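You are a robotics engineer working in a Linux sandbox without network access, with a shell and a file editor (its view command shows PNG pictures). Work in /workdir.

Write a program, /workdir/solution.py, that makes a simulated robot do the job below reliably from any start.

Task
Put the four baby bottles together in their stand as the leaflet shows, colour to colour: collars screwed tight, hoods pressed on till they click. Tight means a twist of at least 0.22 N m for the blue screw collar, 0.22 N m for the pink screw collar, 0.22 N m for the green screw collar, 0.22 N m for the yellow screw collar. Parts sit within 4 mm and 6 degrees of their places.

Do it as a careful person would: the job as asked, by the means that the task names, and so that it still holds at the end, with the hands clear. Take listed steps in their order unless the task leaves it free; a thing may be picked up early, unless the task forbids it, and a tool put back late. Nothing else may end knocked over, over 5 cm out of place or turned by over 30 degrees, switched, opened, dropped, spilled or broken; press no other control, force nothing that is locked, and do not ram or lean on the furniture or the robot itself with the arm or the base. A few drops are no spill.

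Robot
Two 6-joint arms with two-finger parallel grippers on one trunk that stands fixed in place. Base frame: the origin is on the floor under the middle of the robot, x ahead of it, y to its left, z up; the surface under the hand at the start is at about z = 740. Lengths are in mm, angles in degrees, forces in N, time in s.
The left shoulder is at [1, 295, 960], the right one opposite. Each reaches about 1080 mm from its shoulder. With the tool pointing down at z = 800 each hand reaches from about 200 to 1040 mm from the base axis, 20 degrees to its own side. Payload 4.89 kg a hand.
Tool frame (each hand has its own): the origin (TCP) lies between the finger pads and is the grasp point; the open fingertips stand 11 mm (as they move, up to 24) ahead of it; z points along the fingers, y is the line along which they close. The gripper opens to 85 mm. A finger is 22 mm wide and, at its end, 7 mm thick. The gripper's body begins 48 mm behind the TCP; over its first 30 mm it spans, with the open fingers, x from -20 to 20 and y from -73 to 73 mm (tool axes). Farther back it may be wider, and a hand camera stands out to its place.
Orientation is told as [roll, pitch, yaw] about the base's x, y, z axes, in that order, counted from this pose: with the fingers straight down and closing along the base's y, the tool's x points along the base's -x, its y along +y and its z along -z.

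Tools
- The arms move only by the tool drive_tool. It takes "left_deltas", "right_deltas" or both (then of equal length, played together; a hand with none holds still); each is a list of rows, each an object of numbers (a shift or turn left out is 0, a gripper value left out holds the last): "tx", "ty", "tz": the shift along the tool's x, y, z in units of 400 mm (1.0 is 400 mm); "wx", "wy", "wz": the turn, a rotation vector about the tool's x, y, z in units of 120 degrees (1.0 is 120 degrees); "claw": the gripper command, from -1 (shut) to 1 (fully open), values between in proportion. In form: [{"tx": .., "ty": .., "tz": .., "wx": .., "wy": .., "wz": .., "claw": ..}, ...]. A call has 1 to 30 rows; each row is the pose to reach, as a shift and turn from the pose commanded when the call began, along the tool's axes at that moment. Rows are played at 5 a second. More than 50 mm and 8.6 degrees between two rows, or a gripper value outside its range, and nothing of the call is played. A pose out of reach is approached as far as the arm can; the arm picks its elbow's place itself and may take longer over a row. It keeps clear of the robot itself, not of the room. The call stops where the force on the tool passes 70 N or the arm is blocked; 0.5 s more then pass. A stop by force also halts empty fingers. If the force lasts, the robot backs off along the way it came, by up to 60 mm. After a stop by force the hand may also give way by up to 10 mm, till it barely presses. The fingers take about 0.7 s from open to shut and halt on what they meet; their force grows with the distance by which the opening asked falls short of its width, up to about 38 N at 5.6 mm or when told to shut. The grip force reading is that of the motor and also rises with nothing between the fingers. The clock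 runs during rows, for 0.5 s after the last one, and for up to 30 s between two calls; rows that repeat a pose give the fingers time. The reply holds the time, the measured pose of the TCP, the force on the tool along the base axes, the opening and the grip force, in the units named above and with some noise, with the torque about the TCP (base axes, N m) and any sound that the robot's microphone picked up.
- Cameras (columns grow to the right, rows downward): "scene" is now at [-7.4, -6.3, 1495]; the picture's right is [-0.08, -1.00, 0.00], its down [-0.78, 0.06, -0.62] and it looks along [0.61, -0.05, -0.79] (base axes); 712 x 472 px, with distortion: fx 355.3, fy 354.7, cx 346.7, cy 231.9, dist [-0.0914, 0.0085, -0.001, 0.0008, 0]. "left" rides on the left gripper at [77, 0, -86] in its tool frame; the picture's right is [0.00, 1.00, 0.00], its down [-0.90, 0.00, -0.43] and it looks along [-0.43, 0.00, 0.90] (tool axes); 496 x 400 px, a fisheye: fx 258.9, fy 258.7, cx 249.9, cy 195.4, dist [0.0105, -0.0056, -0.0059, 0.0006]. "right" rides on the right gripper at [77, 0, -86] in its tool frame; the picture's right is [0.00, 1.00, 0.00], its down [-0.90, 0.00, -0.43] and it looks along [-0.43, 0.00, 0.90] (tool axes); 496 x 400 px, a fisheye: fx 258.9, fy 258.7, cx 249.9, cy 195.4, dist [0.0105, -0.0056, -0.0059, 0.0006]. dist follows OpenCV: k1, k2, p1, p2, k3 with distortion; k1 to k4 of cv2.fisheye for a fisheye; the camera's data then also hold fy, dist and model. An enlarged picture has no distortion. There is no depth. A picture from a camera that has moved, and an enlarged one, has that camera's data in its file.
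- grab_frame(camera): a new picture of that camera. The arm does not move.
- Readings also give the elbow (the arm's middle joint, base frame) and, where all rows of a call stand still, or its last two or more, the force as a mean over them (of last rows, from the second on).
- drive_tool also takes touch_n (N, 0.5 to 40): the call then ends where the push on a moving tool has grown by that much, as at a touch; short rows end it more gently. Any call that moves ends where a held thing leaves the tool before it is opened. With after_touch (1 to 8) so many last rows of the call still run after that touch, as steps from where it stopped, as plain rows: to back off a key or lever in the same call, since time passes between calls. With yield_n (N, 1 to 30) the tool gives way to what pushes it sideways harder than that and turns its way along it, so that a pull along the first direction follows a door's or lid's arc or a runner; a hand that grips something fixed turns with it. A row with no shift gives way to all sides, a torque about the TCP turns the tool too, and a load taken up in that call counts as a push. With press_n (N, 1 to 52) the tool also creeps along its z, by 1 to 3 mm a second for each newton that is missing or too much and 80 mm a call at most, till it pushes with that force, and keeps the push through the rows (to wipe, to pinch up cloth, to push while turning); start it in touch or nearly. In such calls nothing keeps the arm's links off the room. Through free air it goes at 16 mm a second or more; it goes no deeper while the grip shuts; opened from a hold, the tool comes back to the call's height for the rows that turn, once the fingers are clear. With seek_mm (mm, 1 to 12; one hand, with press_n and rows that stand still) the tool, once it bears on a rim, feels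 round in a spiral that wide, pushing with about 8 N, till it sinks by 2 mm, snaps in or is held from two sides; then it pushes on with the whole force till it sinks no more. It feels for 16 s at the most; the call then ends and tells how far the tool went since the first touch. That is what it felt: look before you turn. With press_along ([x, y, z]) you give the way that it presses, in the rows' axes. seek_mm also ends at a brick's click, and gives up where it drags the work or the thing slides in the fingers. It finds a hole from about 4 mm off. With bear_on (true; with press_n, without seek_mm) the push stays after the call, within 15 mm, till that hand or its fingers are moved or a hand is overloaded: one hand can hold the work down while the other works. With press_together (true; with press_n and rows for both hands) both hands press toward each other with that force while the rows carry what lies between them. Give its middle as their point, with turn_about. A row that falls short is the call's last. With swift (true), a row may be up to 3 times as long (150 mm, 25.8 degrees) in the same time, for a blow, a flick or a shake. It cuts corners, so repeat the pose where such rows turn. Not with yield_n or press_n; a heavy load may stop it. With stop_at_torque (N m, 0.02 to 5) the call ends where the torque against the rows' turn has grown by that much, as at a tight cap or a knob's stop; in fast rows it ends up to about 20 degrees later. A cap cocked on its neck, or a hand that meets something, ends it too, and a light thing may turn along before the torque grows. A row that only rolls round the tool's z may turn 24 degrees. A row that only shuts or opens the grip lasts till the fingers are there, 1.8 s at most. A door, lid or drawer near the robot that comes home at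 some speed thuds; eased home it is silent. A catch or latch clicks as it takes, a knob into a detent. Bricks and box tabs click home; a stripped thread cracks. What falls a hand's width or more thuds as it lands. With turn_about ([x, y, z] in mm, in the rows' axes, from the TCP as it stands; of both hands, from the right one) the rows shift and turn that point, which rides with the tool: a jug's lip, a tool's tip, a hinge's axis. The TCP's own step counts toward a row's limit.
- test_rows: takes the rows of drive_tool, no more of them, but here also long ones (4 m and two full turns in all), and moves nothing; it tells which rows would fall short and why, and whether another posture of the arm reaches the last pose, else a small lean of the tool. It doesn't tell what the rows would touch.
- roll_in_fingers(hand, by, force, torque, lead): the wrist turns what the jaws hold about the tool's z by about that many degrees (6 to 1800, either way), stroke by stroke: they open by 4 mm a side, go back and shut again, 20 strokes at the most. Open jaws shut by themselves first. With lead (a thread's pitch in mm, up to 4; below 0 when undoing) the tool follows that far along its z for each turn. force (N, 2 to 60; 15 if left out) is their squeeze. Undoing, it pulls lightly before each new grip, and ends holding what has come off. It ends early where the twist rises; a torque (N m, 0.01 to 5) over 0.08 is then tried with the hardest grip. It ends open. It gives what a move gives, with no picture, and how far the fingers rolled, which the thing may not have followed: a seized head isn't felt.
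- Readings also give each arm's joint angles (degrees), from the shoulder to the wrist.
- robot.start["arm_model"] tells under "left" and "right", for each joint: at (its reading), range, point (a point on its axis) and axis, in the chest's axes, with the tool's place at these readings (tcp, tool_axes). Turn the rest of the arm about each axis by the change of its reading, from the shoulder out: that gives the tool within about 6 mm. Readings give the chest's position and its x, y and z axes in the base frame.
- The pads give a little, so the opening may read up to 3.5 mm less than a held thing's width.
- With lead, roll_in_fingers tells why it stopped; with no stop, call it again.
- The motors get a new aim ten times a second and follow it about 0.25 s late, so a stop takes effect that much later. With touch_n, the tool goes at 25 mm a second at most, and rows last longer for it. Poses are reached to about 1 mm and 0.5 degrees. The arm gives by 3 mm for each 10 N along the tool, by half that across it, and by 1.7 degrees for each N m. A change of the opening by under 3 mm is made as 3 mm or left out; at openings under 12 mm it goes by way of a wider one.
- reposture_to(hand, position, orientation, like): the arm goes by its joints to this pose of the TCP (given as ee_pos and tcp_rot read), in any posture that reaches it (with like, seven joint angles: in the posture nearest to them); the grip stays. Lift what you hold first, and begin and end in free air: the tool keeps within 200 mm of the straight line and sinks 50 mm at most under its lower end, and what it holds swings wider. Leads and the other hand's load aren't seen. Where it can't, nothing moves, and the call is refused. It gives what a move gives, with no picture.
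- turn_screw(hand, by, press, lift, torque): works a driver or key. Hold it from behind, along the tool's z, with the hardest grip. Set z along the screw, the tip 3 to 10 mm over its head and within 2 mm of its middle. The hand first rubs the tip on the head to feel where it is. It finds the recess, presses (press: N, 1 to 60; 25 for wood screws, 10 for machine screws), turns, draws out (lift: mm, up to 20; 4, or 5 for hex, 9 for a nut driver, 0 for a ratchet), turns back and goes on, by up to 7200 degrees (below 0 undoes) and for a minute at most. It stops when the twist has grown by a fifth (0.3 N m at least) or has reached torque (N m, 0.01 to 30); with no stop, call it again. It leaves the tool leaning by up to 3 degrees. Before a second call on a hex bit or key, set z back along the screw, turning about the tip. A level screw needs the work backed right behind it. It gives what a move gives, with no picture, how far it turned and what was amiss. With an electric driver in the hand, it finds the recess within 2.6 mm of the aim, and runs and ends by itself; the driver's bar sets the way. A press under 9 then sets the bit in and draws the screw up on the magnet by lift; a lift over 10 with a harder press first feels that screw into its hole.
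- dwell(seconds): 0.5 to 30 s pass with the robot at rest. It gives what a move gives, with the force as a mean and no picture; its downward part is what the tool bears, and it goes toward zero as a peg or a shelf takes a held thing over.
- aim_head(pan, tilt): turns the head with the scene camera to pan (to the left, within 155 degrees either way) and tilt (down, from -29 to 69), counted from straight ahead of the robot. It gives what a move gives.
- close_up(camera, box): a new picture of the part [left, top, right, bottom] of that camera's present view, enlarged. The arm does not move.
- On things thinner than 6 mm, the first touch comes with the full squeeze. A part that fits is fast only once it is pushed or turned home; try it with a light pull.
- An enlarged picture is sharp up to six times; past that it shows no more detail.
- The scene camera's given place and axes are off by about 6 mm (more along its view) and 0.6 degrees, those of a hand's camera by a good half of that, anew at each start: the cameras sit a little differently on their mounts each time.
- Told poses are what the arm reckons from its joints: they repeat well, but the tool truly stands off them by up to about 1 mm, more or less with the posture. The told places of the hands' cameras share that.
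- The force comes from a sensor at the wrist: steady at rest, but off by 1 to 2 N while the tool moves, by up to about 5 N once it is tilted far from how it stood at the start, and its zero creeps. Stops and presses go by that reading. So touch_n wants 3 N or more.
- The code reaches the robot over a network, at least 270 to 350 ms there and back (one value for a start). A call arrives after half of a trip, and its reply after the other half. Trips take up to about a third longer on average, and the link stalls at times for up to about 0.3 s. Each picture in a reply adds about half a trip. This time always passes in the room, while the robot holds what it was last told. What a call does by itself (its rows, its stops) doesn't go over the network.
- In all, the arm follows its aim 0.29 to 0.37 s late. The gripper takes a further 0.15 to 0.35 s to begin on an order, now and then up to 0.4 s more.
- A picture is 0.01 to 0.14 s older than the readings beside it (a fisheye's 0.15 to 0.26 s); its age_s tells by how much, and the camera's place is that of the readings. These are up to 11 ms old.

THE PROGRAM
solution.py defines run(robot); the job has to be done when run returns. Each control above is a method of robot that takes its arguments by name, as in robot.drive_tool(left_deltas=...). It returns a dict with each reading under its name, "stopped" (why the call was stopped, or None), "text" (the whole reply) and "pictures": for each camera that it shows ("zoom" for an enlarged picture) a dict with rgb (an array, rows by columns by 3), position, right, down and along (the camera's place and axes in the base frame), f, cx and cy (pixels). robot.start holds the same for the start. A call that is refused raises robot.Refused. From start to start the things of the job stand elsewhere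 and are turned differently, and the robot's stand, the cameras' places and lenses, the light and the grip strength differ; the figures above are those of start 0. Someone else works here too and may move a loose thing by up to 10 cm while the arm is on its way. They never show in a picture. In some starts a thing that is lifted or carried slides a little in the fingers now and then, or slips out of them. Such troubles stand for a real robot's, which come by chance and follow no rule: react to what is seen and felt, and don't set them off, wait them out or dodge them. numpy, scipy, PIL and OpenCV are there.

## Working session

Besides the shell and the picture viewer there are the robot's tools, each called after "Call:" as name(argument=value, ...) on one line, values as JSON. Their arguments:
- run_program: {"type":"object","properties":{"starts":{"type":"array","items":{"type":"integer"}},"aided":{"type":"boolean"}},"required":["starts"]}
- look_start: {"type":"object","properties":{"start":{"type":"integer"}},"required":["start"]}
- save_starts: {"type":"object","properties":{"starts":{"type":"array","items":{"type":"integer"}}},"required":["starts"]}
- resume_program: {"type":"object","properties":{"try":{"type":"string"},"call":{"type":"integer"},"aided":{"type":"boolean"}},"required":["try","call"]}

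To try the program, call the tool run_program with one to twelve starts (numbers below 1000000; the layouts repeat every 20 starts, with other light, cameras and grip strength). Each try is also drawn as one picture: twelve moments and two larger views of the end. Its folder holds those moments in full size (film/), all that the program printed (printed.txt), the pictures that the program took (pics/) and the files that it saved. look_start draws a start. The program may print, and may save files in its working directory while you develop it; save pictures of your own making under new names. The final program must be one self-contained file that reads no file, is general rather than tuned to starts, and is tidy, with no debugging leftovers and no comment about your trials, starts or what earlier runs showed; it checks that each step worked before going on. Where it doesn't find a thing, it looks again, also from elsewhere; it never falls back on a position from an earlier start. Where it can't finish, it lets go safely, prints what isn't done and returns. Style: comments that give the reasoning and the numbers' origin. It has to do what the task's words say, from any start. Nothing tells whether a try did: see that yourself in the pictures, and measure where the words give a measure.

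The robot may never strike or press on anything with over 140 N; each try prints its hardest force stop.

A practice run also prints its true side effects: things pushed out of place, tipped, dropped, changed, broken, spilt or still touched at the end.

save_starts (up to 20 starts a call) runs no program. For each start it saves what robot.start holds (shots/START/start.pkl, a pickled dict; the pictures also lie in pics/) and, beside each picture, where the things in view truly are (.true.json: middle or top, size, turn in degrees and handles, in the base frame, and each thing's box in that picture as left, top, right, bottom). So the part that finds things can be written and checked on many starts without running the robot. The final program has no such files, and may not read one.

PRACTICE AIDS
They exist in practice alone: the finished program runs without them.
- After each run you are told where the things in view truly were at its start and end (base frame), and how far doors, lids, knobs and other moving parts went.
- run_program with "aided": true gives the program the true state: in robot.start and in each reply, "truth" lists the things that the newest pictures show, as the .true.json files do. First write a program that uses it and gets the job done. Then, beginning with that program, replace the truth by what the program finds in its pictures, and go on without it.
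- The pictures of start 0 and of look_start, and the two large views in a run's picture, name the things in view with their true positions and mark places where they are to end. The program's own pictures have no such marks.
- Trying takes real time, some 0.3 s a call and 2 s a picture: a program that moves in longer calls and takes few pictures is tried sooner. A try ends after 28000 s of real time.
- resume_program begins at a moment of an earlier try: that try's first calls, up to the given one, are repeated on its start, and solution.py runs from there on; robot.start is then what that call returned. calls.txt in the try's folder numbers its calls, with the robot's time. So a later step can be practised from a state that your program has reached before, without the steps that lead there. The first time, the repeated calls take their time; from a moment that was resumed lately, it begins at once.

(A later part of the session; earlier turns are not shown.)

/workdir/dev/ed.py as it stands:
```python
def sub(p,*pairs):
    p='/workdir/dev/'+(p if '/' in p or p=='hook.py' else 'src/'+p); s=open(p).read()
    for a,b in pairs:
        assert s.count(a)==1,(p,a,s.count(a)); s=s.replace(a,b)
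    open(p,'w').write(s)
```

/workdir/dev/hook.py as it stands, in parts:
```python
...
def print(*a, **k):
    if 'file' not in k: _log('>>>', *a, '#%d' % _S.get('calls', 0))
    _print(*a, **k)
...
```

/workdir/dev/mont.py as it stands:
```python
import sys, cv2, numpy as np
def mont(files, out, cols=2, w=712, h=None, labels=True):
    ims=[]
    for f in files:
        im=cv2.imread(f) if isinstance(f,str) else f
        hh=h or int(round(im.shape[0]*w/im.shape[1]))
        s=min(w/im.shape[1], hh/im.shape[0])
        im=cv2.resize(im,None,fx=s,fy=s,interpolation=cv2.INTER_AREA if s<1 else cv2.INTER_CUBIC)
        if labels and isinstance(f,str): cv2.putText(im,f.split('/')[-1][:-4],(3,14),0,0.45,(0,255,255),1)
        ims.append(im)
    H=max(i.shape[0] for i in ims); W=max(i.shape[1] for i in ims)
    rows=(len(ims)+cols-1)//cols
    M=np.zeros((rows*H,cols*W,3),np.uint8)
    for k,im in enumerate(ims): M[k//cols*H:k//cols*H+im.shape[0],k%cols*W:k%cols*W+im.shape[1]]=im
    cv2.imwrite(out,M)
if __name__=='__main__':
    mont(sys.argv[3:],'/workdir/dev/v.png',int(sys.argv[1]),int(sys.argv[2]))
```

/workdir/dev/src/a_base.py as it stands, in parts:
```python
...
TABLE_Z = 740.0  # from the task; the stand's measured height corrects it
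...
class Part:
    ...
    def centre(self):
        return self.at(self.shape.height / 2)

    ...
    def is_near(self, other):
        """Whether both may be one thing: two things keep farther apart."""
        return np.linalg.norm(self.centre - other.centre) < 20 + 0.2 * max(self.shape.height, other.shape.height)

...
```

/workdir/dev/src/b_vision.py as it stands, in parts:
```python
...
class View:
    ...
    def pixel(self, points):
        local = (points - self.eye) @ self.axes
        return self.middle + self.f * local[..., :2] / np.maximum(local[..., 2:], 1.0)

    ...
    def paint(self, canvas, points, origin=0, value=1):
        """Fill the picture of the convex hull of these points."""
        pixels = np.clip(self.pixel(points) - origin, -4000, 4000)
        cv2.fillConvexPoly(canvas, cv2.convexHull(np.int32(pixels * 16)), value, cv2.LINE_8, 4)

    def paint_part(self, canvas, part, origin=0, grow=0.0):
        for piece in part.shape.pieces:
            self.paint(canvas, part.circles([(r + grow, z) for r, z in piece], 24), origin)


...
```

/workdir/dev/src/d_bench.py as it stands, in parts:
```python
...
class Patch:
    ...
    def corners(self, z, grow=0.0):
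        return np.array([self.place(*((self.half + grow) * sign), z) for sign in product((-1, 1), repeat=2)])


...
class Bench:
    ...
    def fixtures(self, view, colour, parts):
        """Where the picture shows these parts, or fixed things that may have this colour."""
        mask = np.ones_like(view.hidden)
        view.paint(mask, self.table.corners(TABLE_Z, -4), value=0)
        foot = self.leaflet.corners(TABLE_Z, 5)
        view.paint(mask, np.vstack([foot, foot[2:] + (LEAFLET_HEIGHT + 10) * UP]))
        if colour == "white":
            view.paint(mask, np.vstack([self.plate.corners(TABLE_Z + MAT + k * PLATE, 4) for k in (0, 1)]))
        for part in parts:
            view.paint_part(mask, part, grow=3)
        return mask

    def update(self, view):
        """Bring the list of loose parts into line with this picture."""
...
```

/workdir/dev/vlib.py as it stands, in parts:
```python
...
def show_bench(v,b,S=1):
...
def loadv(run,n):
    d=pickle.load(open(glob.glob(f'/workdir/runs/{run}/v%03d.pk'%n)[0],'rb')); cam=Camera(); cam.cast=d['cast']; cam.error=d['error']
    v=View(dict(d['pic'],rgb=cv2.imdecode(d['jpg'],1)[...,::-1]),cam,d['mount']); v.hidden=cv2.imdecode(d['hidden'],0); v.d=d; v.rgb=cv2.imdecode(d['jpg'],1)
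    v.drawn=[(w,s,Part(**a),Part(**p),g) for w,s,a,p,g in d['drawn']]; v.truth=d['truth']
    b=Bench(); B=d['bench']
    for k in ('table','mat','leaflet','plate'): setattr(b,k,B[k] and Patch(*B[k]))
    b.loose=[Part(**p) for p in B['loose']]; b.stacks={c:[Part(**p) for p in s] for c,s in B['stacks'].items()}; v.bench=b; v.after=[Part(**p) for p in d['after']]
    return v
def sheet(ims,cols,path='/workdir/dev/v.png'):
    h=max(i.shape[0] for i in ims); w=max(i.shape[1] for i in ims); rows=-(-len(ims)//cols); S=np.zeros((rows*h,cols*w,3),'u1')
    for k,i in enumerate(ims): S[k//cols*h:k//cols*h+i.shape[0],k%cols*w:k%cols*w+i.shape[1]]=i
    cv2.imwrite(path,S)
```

View /workdir/dev/v.png

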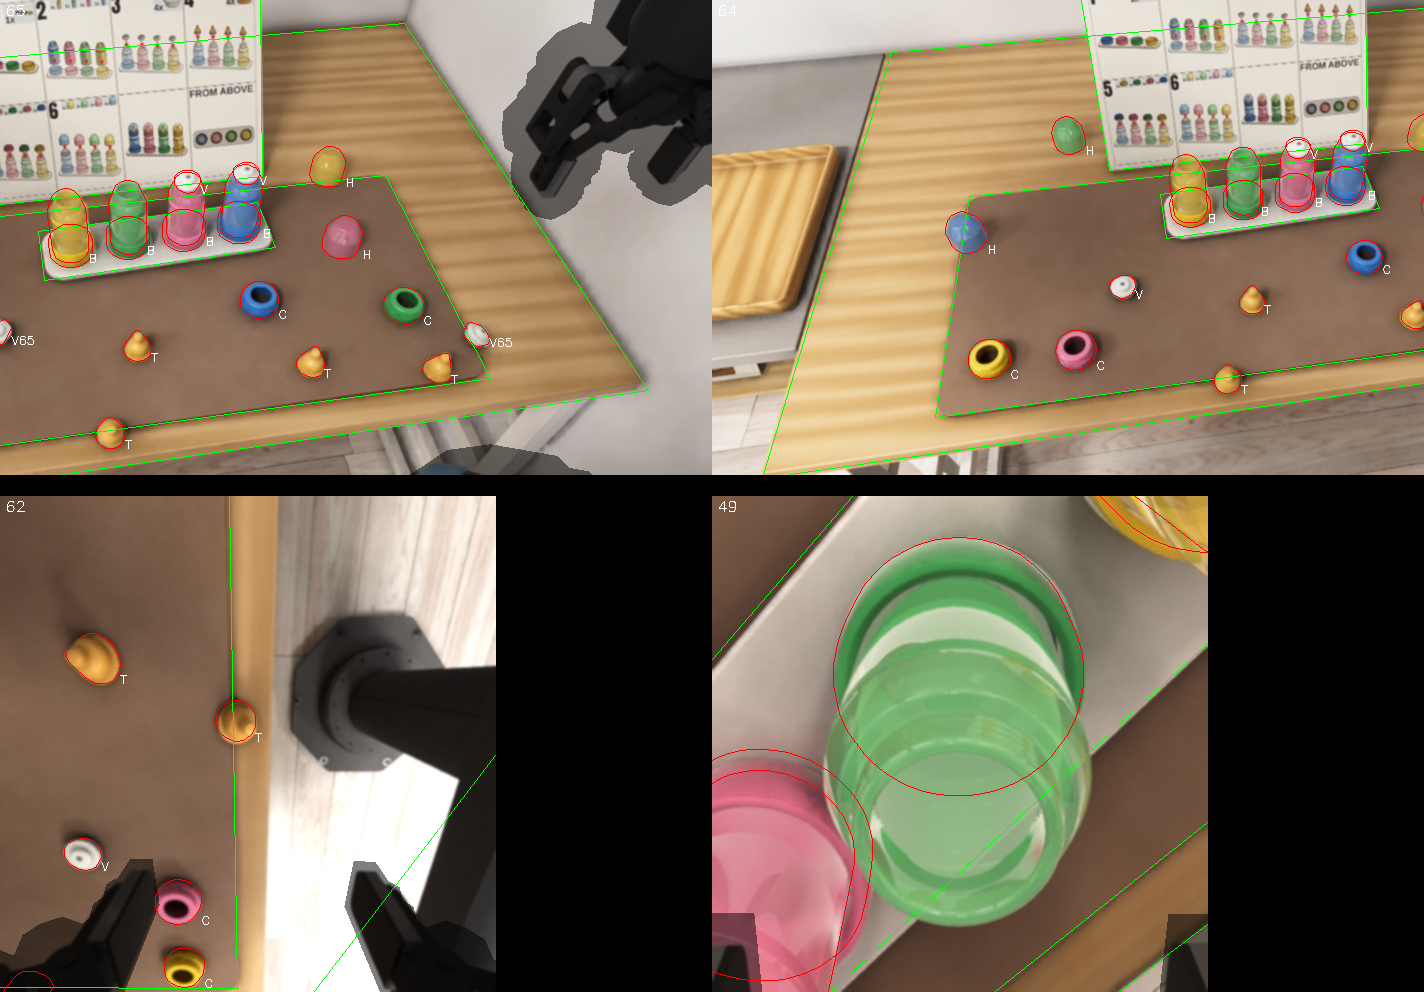

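```bash
cd /workdir && cat > /tmp/e6.py <<'EOF'
exec(open('/workdir/dev/ed.py').read())
sub('b_vision.py',('''    def paint_part(self, canvas''','''    def paint_block(self, canvas, corners, value=1):
        """Like paint, for a thing so large that some of it may lie beside or behind the camera."""
        points = np.linspace(corners[:, None], corners, 60).reshape(-1, 3)
        ahead = ((points - self.eye) @ self.axes[:, 2] > 1) & (np.abs(self.pixel(points)).max(axis=1) < 4000)
        if ahead.any():
            self.paint(canvas, points[ahead], value=value)

    def paint_part(self, canvas'''))
sub('d_bench.py',('view.paint(mask, self.table.corners(TABLE_Z, -4), value=0)','view.paint_block(mask, self.table.corners(TABLE_Z, -4), 0)'),
('view.paint(mask, np.vstack([foot,','view.paint_block(mask, np.vstack([foot,'),
('view.paint(mask, np.vstack([self.plate','view.paint_block(mask, np.vstack([self.plate'))
EOF
python3 /tmp/e6.py; cat > dev/t26.py <<'EOF'
"""update regression: errors of the loose list after each saved update view"""
exec(open('/workdir/dev/vlib.py').read())
cv2.setNumThreads(1)
import re
for g in sys.argv[1:]:
  for f in sorted(glob.glob(f'/workdir/runs/{g}/log.txt')):
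    r=f.split('/')[-2]; out=[]; n=0
    for m in re.finditer(r'update v(\d+)',open(f).read()):
        v=loadv(r,int(m[1])); b=v.bench
        if v.d['name']=='scene': continue
        n+=1; b.update(v)
        key=lambda L:[(str(p),p.centre.round(),int(p.tilt)) for p in L]
        new=[p for p in b.loose if not any(p.is_near(q) and p.kind==q.kind and abs(p.tilt-q.tilt)<40 for q in v.after)]
        old=[p for p in v.after if not any(p.is_near(q) and p.kind==q.kind and abs(p.tilt-q.tilt)<40 for q in b.loose)]
        if new or old: print(r[-3:],m[1],'now',key(new),'was',key(old),flush=True)
    print(r,n,flush=True)
EOF
export OMP_NUM_THREADS=1; (timeout 540 python3 dev/t26.py '018_start127' '018_start138' '015_start10[0-3]' > /tmp/a.txt 2>&1 &) ; timeout 540 python3 dev/t26.py '015_start11*' '017_start123' > /tmp/b.txt 2>&1; sleep 20; cat /tmp/a.txt /tmp/b.txt | sed 's/array//g' | cut -c1-200
```

```text
018_start127 26
018_start138 22
100 33 now [('teat', ([401., 191., 765.]), 0)] was [('teat', ([405., 203., 757.]), 109)]
015_start100 23
015_start101 20
102 127 now [] was [('blue collar', ([287., 411., 764.]), 90)]
102 133 now [] was [('blue collar', ([287., 411., 764.]), 90)]
102 139 now [] was [('blue collar', ([287., 411., 764.]), 90)]
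102 146 now [] was [('blue collar', ([287., 411., 764.]), 90)]
015_start102 22
103 96 now [] was [('blue collar', ([286., 407., 764.]), 90)]
103 119 now [] was [('blue collar', ([286., 407., 764.]), 90)]
103 125 now [] was [('blue collar', ([286., 407., 764.]), 90)]
103 131 now [] was [('blue collar', ([286., 407., 764.]), 90)]
103 137 now [] was [('blue collar', ([286., 407., 764.]), 90)]
015_start103 20
110 50 now [('teat', ([ 475., -236.,  757.]), 109)] was [('teat', ([ 484., -238.,  765.]), 0)]
015_start110 21
015_start111 20
015_start113 23
115 15 now [('blue bottle', ([877., 239., 764.]), 90)] was [('blue bottle', ([859., 257., 790.]), 0)]
015_start115 21
123 106 now [] was [('vent', ([863., 224., 749.]), 0)]
123 107 now [('vent', ([863., 224., 749.]), 0)] was [('vent', ([742., 224., 749.]), 0)]
123 130 now [] was [('vent', ([ 870., -168.,  749.]), 0)]
123 131 now [('vent', ([ 870., -168.,  749.]), 0)] was [('vent', ([784., -50., 749.]), 0)]
123 151 now [] was [('vent', ([881., -24., 749.]), 0)]
017_start123 44
```

```bash
cd /workdir && export OMP_NUM_THREADS=1; cat > /tmp/v.py <<'EOF'
exec(open('/workdir/dev/vlib.py').read())
ims=[]
for r,n,c in (('015_start115',15,'blue'),('015_start110',50,'amber'),('018_start127',57,'white')):
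    v=loadv(r,n); b=v.bench; print([(t['name'],t['centre'],t['tilt']) for t in v.truth if t['name'].startswith('blue baby')]); m=b.fixtures(v,c,b.seated); b.update(v); v.hidden|=m; ims.append(show_bench(v,b))
sheet(ims,3)
EOF
python3 /tmp/v.py; grep -A6 "update v15 " runs/015_start115/log.txt | cut -c1-140
```

```text
[('blue baby bottle', [857.0, 259.0, 790.0], 0)]
[('blue baby bottle', [540.0, 78.0, 807.0], 0)]
[('blue baby bottle', [658.0, -250.0, 807.0], 0)]
78 update v15 n=20 {'yellow bottle*': 1, 'green bottle*': 1} 
78    m 16 tried green bottle [631.7 440.5 764.8] t89.4 d [-0.3  0.6  0.6] s0.54 ERR [-0.3  1.5  0.8] tt90
78    m 16 tried green bottle [631.7 440.6 764.9] t89.4 d [-0.   0.5  0.7] s0.54 ERR [-0.3  1.6  0.9] tt90
78    m 16 tried green bottle [631.7 440.8 766. ] t85.2 d [0.2 2.2 1.8] s0.25 ERR [-0.3  1.8  2. ] tt90
78    m 16 tried green bottle [629.5 465.7 790.3] t1.9 d [-0.7  0.6  0.3] s0.19 ERR [-2.5 26.7 26.3] tt90
78    m 16 gauge green bottle [631.7 440.3 764.4] t89.5 d [ 0.  -0.2  0.2] s0.53 ERR [-0.3  1.3  0.4] tt90
78 route green bottle [631.7 440.3 764.4] t89.5 left slant -35 cost 89 -> green seat #30 
```

View /workdir/dev/v.png

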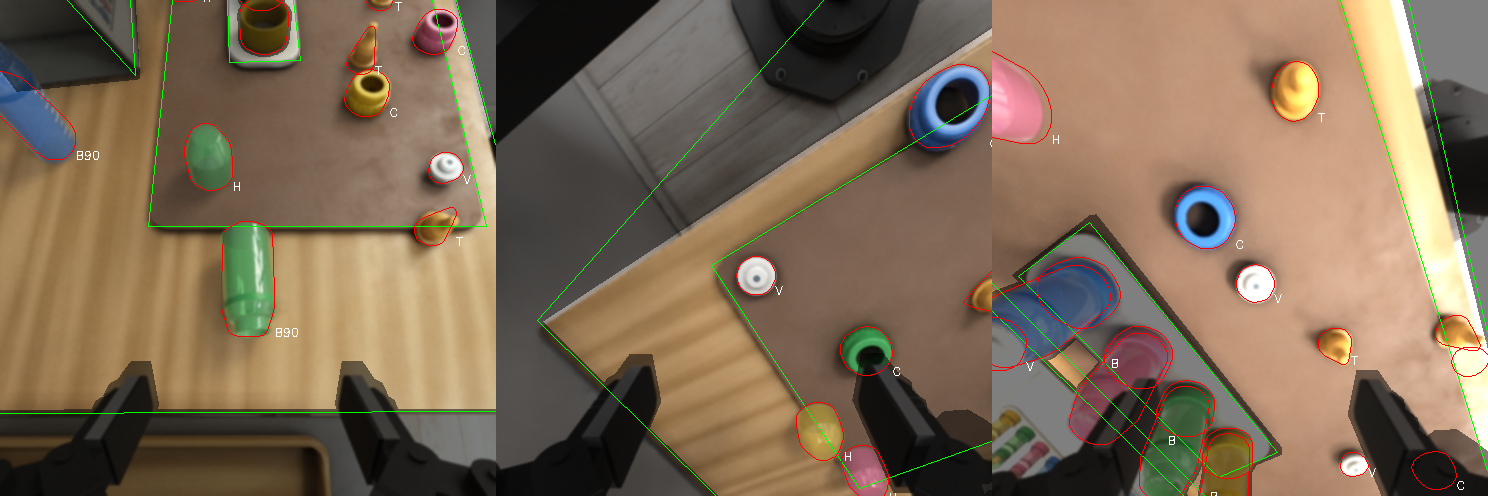

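```bash
cd /workdir; ls; ls dev dev/src runs | head -150; wc -l dev/src/*.py; cat dev/hook.py; cat dev/build.sh
```

```text
dev
pics
runs
shots
solution.py
start0
dev:
build.sh
bundle.py
col.py
col2.py
ed.py
hook.py
lint.py
m0.png
m1.png
m2.png
m3.png
m4.png
mk.sh
mont.py
src
src_015
st.py
sv.py
t1.py
t10.py
t11.py
t12.py
t13.py
t14.py
t15.py
t16.py
t17.py
t18.py
t19.py
t2.py
t20.py
t21.py
t22.py
t23.py
t24.py
t25.py
t26.py
t3.py
t4.py
t5.py
t6.py
t7.py
t8.py
t9.py
tr.py
v.png
vlib.py
w.png
why.py
x1.py
x2.py
x3.py
x4.py
x5.py
x6.py
x7.py
xlib.py
y1.py

dev/src:
a_base.py
b_vision.py
c_arm.py
d_bench.py
e_rig.py
f_plan.py
g_job.py

runs:
010_start20
010_start22
010_start24
010_start27
010_start29
010_start38
012_start14
012_start9
013_start12
013_start14
013_start4
014_start1
014_start27
014_start32
014_start34
014_start44
015_start100
015_start101
015_start102
015_start103
015_start105
015_start106
015_start108
015_start109
015_start110
015_start111
015_start113
015_start115
016_start116
016_start117
016_start118
016_start119
017_start120
017_start121
017_start122
017_start123
017_start124
017_start125
017_start136
017_start137
018_start126
018_start127
018_start128
018_start129
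018_start130
018_start138
   171 dev/src/a_base.py
   386 dev/src/b_vision.py
   134 dev/src/c_arm.py
   293 dev/src/d_bench.py
   235 dev/src/e_rig.py
   264 dev/src/f_plan.py
   625 dev/src/g_job.py
  2108 total


# ===== development hook (not part of the final program) =====
import os, time as _time, traceback as _tb, pickle as _pk
np.set_printoptions(precision=1, suppress=True, linewidth=200)
_S = {'n': 0, 'job': None, 'truth': None}
_logf = open('log.txt', 'w')
def _log(*a):
    j = _S['job']; print('%.0f' % (j.rig.reading['t'] if j else 0), *a, file=_logf, flush=True)
def _d(p): return '%s %s t%.1f' % (p, p.centre.round(1), p.tilt)
def _err(p):
    best = None
    for t in _S['truth'] or []:
        n = t['name']; k = 'hood' if 'hood' in n else 'collar' if 'collar' in n else 'vent' if 'vent' in n else 'teat' if 'teat' in n else 'bottle' if 'baby' in n else None
        d = p.centre - t['centre']
        if k == p.kind and np.linalg.norm(d) < 40 and (best is None or np.linalg.norm(d) < best[0]): best = np.linalg.norm(d), 'ERR %s tt%s' % (d.round(1), t['tilt'])
    return best[1] if best else ''
_measure = measure
def measure(prior, views, *a, **k):
    s, p = _measure(prior, views, *a, **k); v = views[-1]
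    who = _tb.extract_stack()[-2].name
    v.drawn = getattr(v, 'drawn', []) + [(who, s, prior, p, a)]
    if who != 'sight_rings': _log('   m', v.n, who, _d(p), 'd', (p.centre - prior.centre).round(1), 's%.2f' % s, _err(p))
    return s, p
_picture = Rig.picture
def _flush():
    v = _S.get('view')
    if v is not None:
        b = _S['job'].bench
        _pk.dump(dict(jpg=cv2.imencode('.png', v.rgb0[..., ::-1])[1], pic=v.pic, cast=v.camera.cast, error=v.camera.error, mount=v.mount, name=v.name, hidden=cv2.imencode('.png', v.hidden0)[1],
                      drawn=[(w, s, vars(a), vars(p), g) for w, s, a, p, g in getattr(v, 'drawn', [])], truth=v.truth, bench=v.bench,
                      after=[vars(p) for p in b.loose]), open('v%03d.pk' % v.n, 'wb'))
def _bench(b):
    f = lambda q: None if q is None else (q.centre, q.heading, q.half)
    return dict(table=f(b.table), mat=f(b.mat), leaflet=f(b.leaflet), plate=f(b.plate), loose=[dict(vars(p)) for p in b.loose], stacks={c: [dict(vars(p)) for p in s] for c, s in b.stacks.items()})
class _Spy:
    def __init__(s, r): s.r = r
    def __getattr__(s, n):
        a = getattr(s.r, n)
        if n in ('start', 'Refused'): return a
        def f(**k):
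            r = a(**k); _S['calls'] = _S.get('calls', 0) + 1
            if n == 'grab_frame': pass
            elif n == 'close_up': _S['pic'] = r['pictures']['zoom']; _S['truth'] = r.get('truth')
            else:
                extra = [l for l in r['text'].split('\n') if l and not l.startswith(('left_', 'right_', 'chest', 'head', 't:', 'stops so', 'stopped in')) and 'joints allow' not in l]
                if r['stopped'] or extra: _log('  !', _S['calls'], n, (r['stopped'] or '')[:75], [e[:140] for e in extra if not e.startswith('stopped')])
            return r
        return f
def _pic(self, name, points=None):
    _flush(); v = _picture(self, name, points); _S['n'] += 1; v.n = _S['n']; v.name = name; v.rgb0 = _S['pic']['rgb']; v.hidden0 = v.hidden.copy()
    v.pic = {k: x for k, x in _S['pic'].items() if k != 'rgb'}; v.truth = _S['truth']; v.bench = _bench(self.bench); _S['view'] = v
    return v
Rig.picture = _pic
def _wrap(cls, name, show):
    f = getattr(cls, name)
    def g(self, *a, **k):
        t = _time.process_time(); r = f(self, *a, **k); m = show(self, a, r)
        if m: _log(name, m, '(%.1fs)' % (_time.process_time() - t) if _time.process_time() - t > 1.5 else '')
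        return r
    setattr(cls, name, g)
_wrap(Planner, 'route', lambda s, a, h: 'none' if not h else '%s %s slant %d cost %.0f -> %s %s #%d' % (_d(h.part), h.hand, h.slant, h.cost, h.colour, 'seat' if h.final else _d(h.goal), _S['calls']))
_wrap(Planner, 'clamp', lambda s, a, r: 'none' if not r else '%s %s %s %s #%d' % (a[0], r[0], r[2].pos, r[2].rot[:, 2].round(2), _S['calls']))
_wrap(Rig, 'feel', lambda s, a, r: '%s short %.1f off %s F %s' % (a[0], r, (s.pose(a[0]).pos - a[1].pos).round(1), s.reading[a[0] + '_contact_force']))
_wrap(Rig, 'grip', lambda s, a, r: a[1] < 42 and '%s gap %.1f f %.0f F %s' % (a[0], s.gap(a[0]), s.reading[a[0] + '_grip_force'], s.reading[a[0] + '_contact_force']))
_wrap(Bench, 'update', lambda s, a, r: 'v%d n=%d ' % (a[0].n, len(s.loose)) + str({str(k): v for k, v in Counter(str(p) + ('*' if p.tilt > 45 else '') for p in s.loose).items() if '*' in k or v != (4 if k in ('vent', 'teat') else 1)}))
_wrap(Job, 'calibrate', lambda s, a, r: '%d %s stand %s %.1f' % (len(a[0]), [c.error.round(2) for c in s.rig.cameras.values()], s.bench.plate.centre, s.bench.plate.heading))
_wrap(Job, 'pull_tight', lambda s, a, r: '%.2f z %.1f' % (r, s.rig.pose(a[0]).pos[2]))
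_print = print
def print(*a, **k):
    if 'file' not in k: _log('>>>', *a, '#%d' % _S.get('calls', 0))
    _print(*a, **k)
_init = Job.__init__
def _jinit(self, robot): _init(self, robot); _S['job'] = self
Job.__init__ = _jinit
_run = run
def run(robot):
    try: _run(_Spy(robot))
    except Exception: _log(_tb.format_exc()); raise
    finally: _flush()
PATIENCE = 3
ACTIONS = 48

# ---- fault injection: the hand lets go on the way
INJECT = dict(bottle=0.025, vent=0.04, teat=0.04, collar=0.05, hood=0.04)
_follow = Rig.follow
def _fol(self, hand, path, gap=None):
    if 'rng' not in _S: _S['rng'] = np.random.default_rng(int(self.robot.start['pictures']['scene']['rgb'][::7, ::7].astype(int).sum()))
    h = self.held[hand]; rng = _S['rng']
    if h is not None and rng.random() < INJECT.get(h.kind, 0) and _S.setdefault('dropped', []).count(h.kind) < 2:
        _S['dropped'].append(h.kind); n = int(rng.integers(1, len(path.pos) + 1)); _follow(self, hand, path[:n], gap)
        _log('>>> INJECT drop', _d(self.pose(hand).to_base(h)), '#%d' % _S['calls'])
        a = self.asked[hand]; self.grip(hand, self.gap(hand) + 14); self.grip(hand, a)
        raise Mishap('injected: the held thing left the tool')
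    return _follow(self, hand, path, gap)
if INJECT: Rig.follow = _fol; PATIENCE = 5; ACTIONS = 75

# ---- other injected troubles
EVENTS = dict(stand=0.9, cocked=0.4, weak=0.4, overview=0.4)
def _rng(job): 
    if 'rng2' not in _S:
        r = _S['rng2'] = np.random.default_rng(int(job.rig.robot.start['pictures']['scene']['rgb'][::5, ::7].astype(int).sum()))
        _S['ev'] = {k: r.random() < p for k, p in EVENTS.items()}; _S['at'] = int(r.integers(0, 28)); _S['k'] = 0; _log('>>> EVENTS', _S['ev'], _S['at'])
    return _S['rng2']
def _shifting(name):
    f = getattr(Job, name)
    def g(self, *a):
        r = _rng(self)
        if _S['k'] == _S['at'] and _S['ev']['stand']:
            p = self.bench.plate; d = leaning(90, r.uniform(0, 360))[:2] * r.uniform(20, 100)
            old = self.bench.stacks[a[0].colour][0].pos.copy() if name == 'insert' else 0
            self.bench.set_stand(Patch(p.centre + d, p.heading + r.uniform(-8, 8), PLATE_HALF)); _log('>>> INJECT stand belief shifted', d, name)
            if name == 'insert': a[0].goal = self.planner.seat(a[0].goal, a[0].colour)
        _S['k'] += 1
        return f(self, *a)
    setattr(Job, name, g)
if EVENTS:
    for _n in ('insert', 'screw', 'press'): _shifting(_n)
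    _pt = Job.pull_tight
    def _pt2(self, hand):
        t = _pt(self, hand); _S['pt'] = _S.get('pt', 0) + 1
        if _S['ev']['cocked'] and _S['pt'] == 2: self.cocked.update(COLOURS[1:3]); raise Mishap('injected: cocked')
        return t
    Job.pull_tight = _pt2
    _call = Rig.call
    def _call2(self, control, **k):
        if 'press_n' in k and _S['ev']['weak']:
            _S['pr'] = _S.get('pr', 0) + 1
            if _S['pr'] in (2, 3, 4): k['press_n'] = 4
        return _call(self, control, **k)
    Rig.call = _call2
    _fs = Bench.find_stand
    def _fs2(self, view):
        _rng(_S['job']); _S['fs'] = _S.get('fs', 0) + 1
        if _S['fs'] == 1 and _S['ev']['overview']: raise Mishap('injected')
        return _fs(self, view)
    Bench.find_stand = _fs2
#!/bin/sh
cd /workdir; cat dev/src/[a-y]_*.py > solution.py
[ "$1" = dev ] && cat dev/hook.py >> solution.py
python3 -c "import ast;ast.parse(open('solution.py').read())"; wc -l solution.py
```

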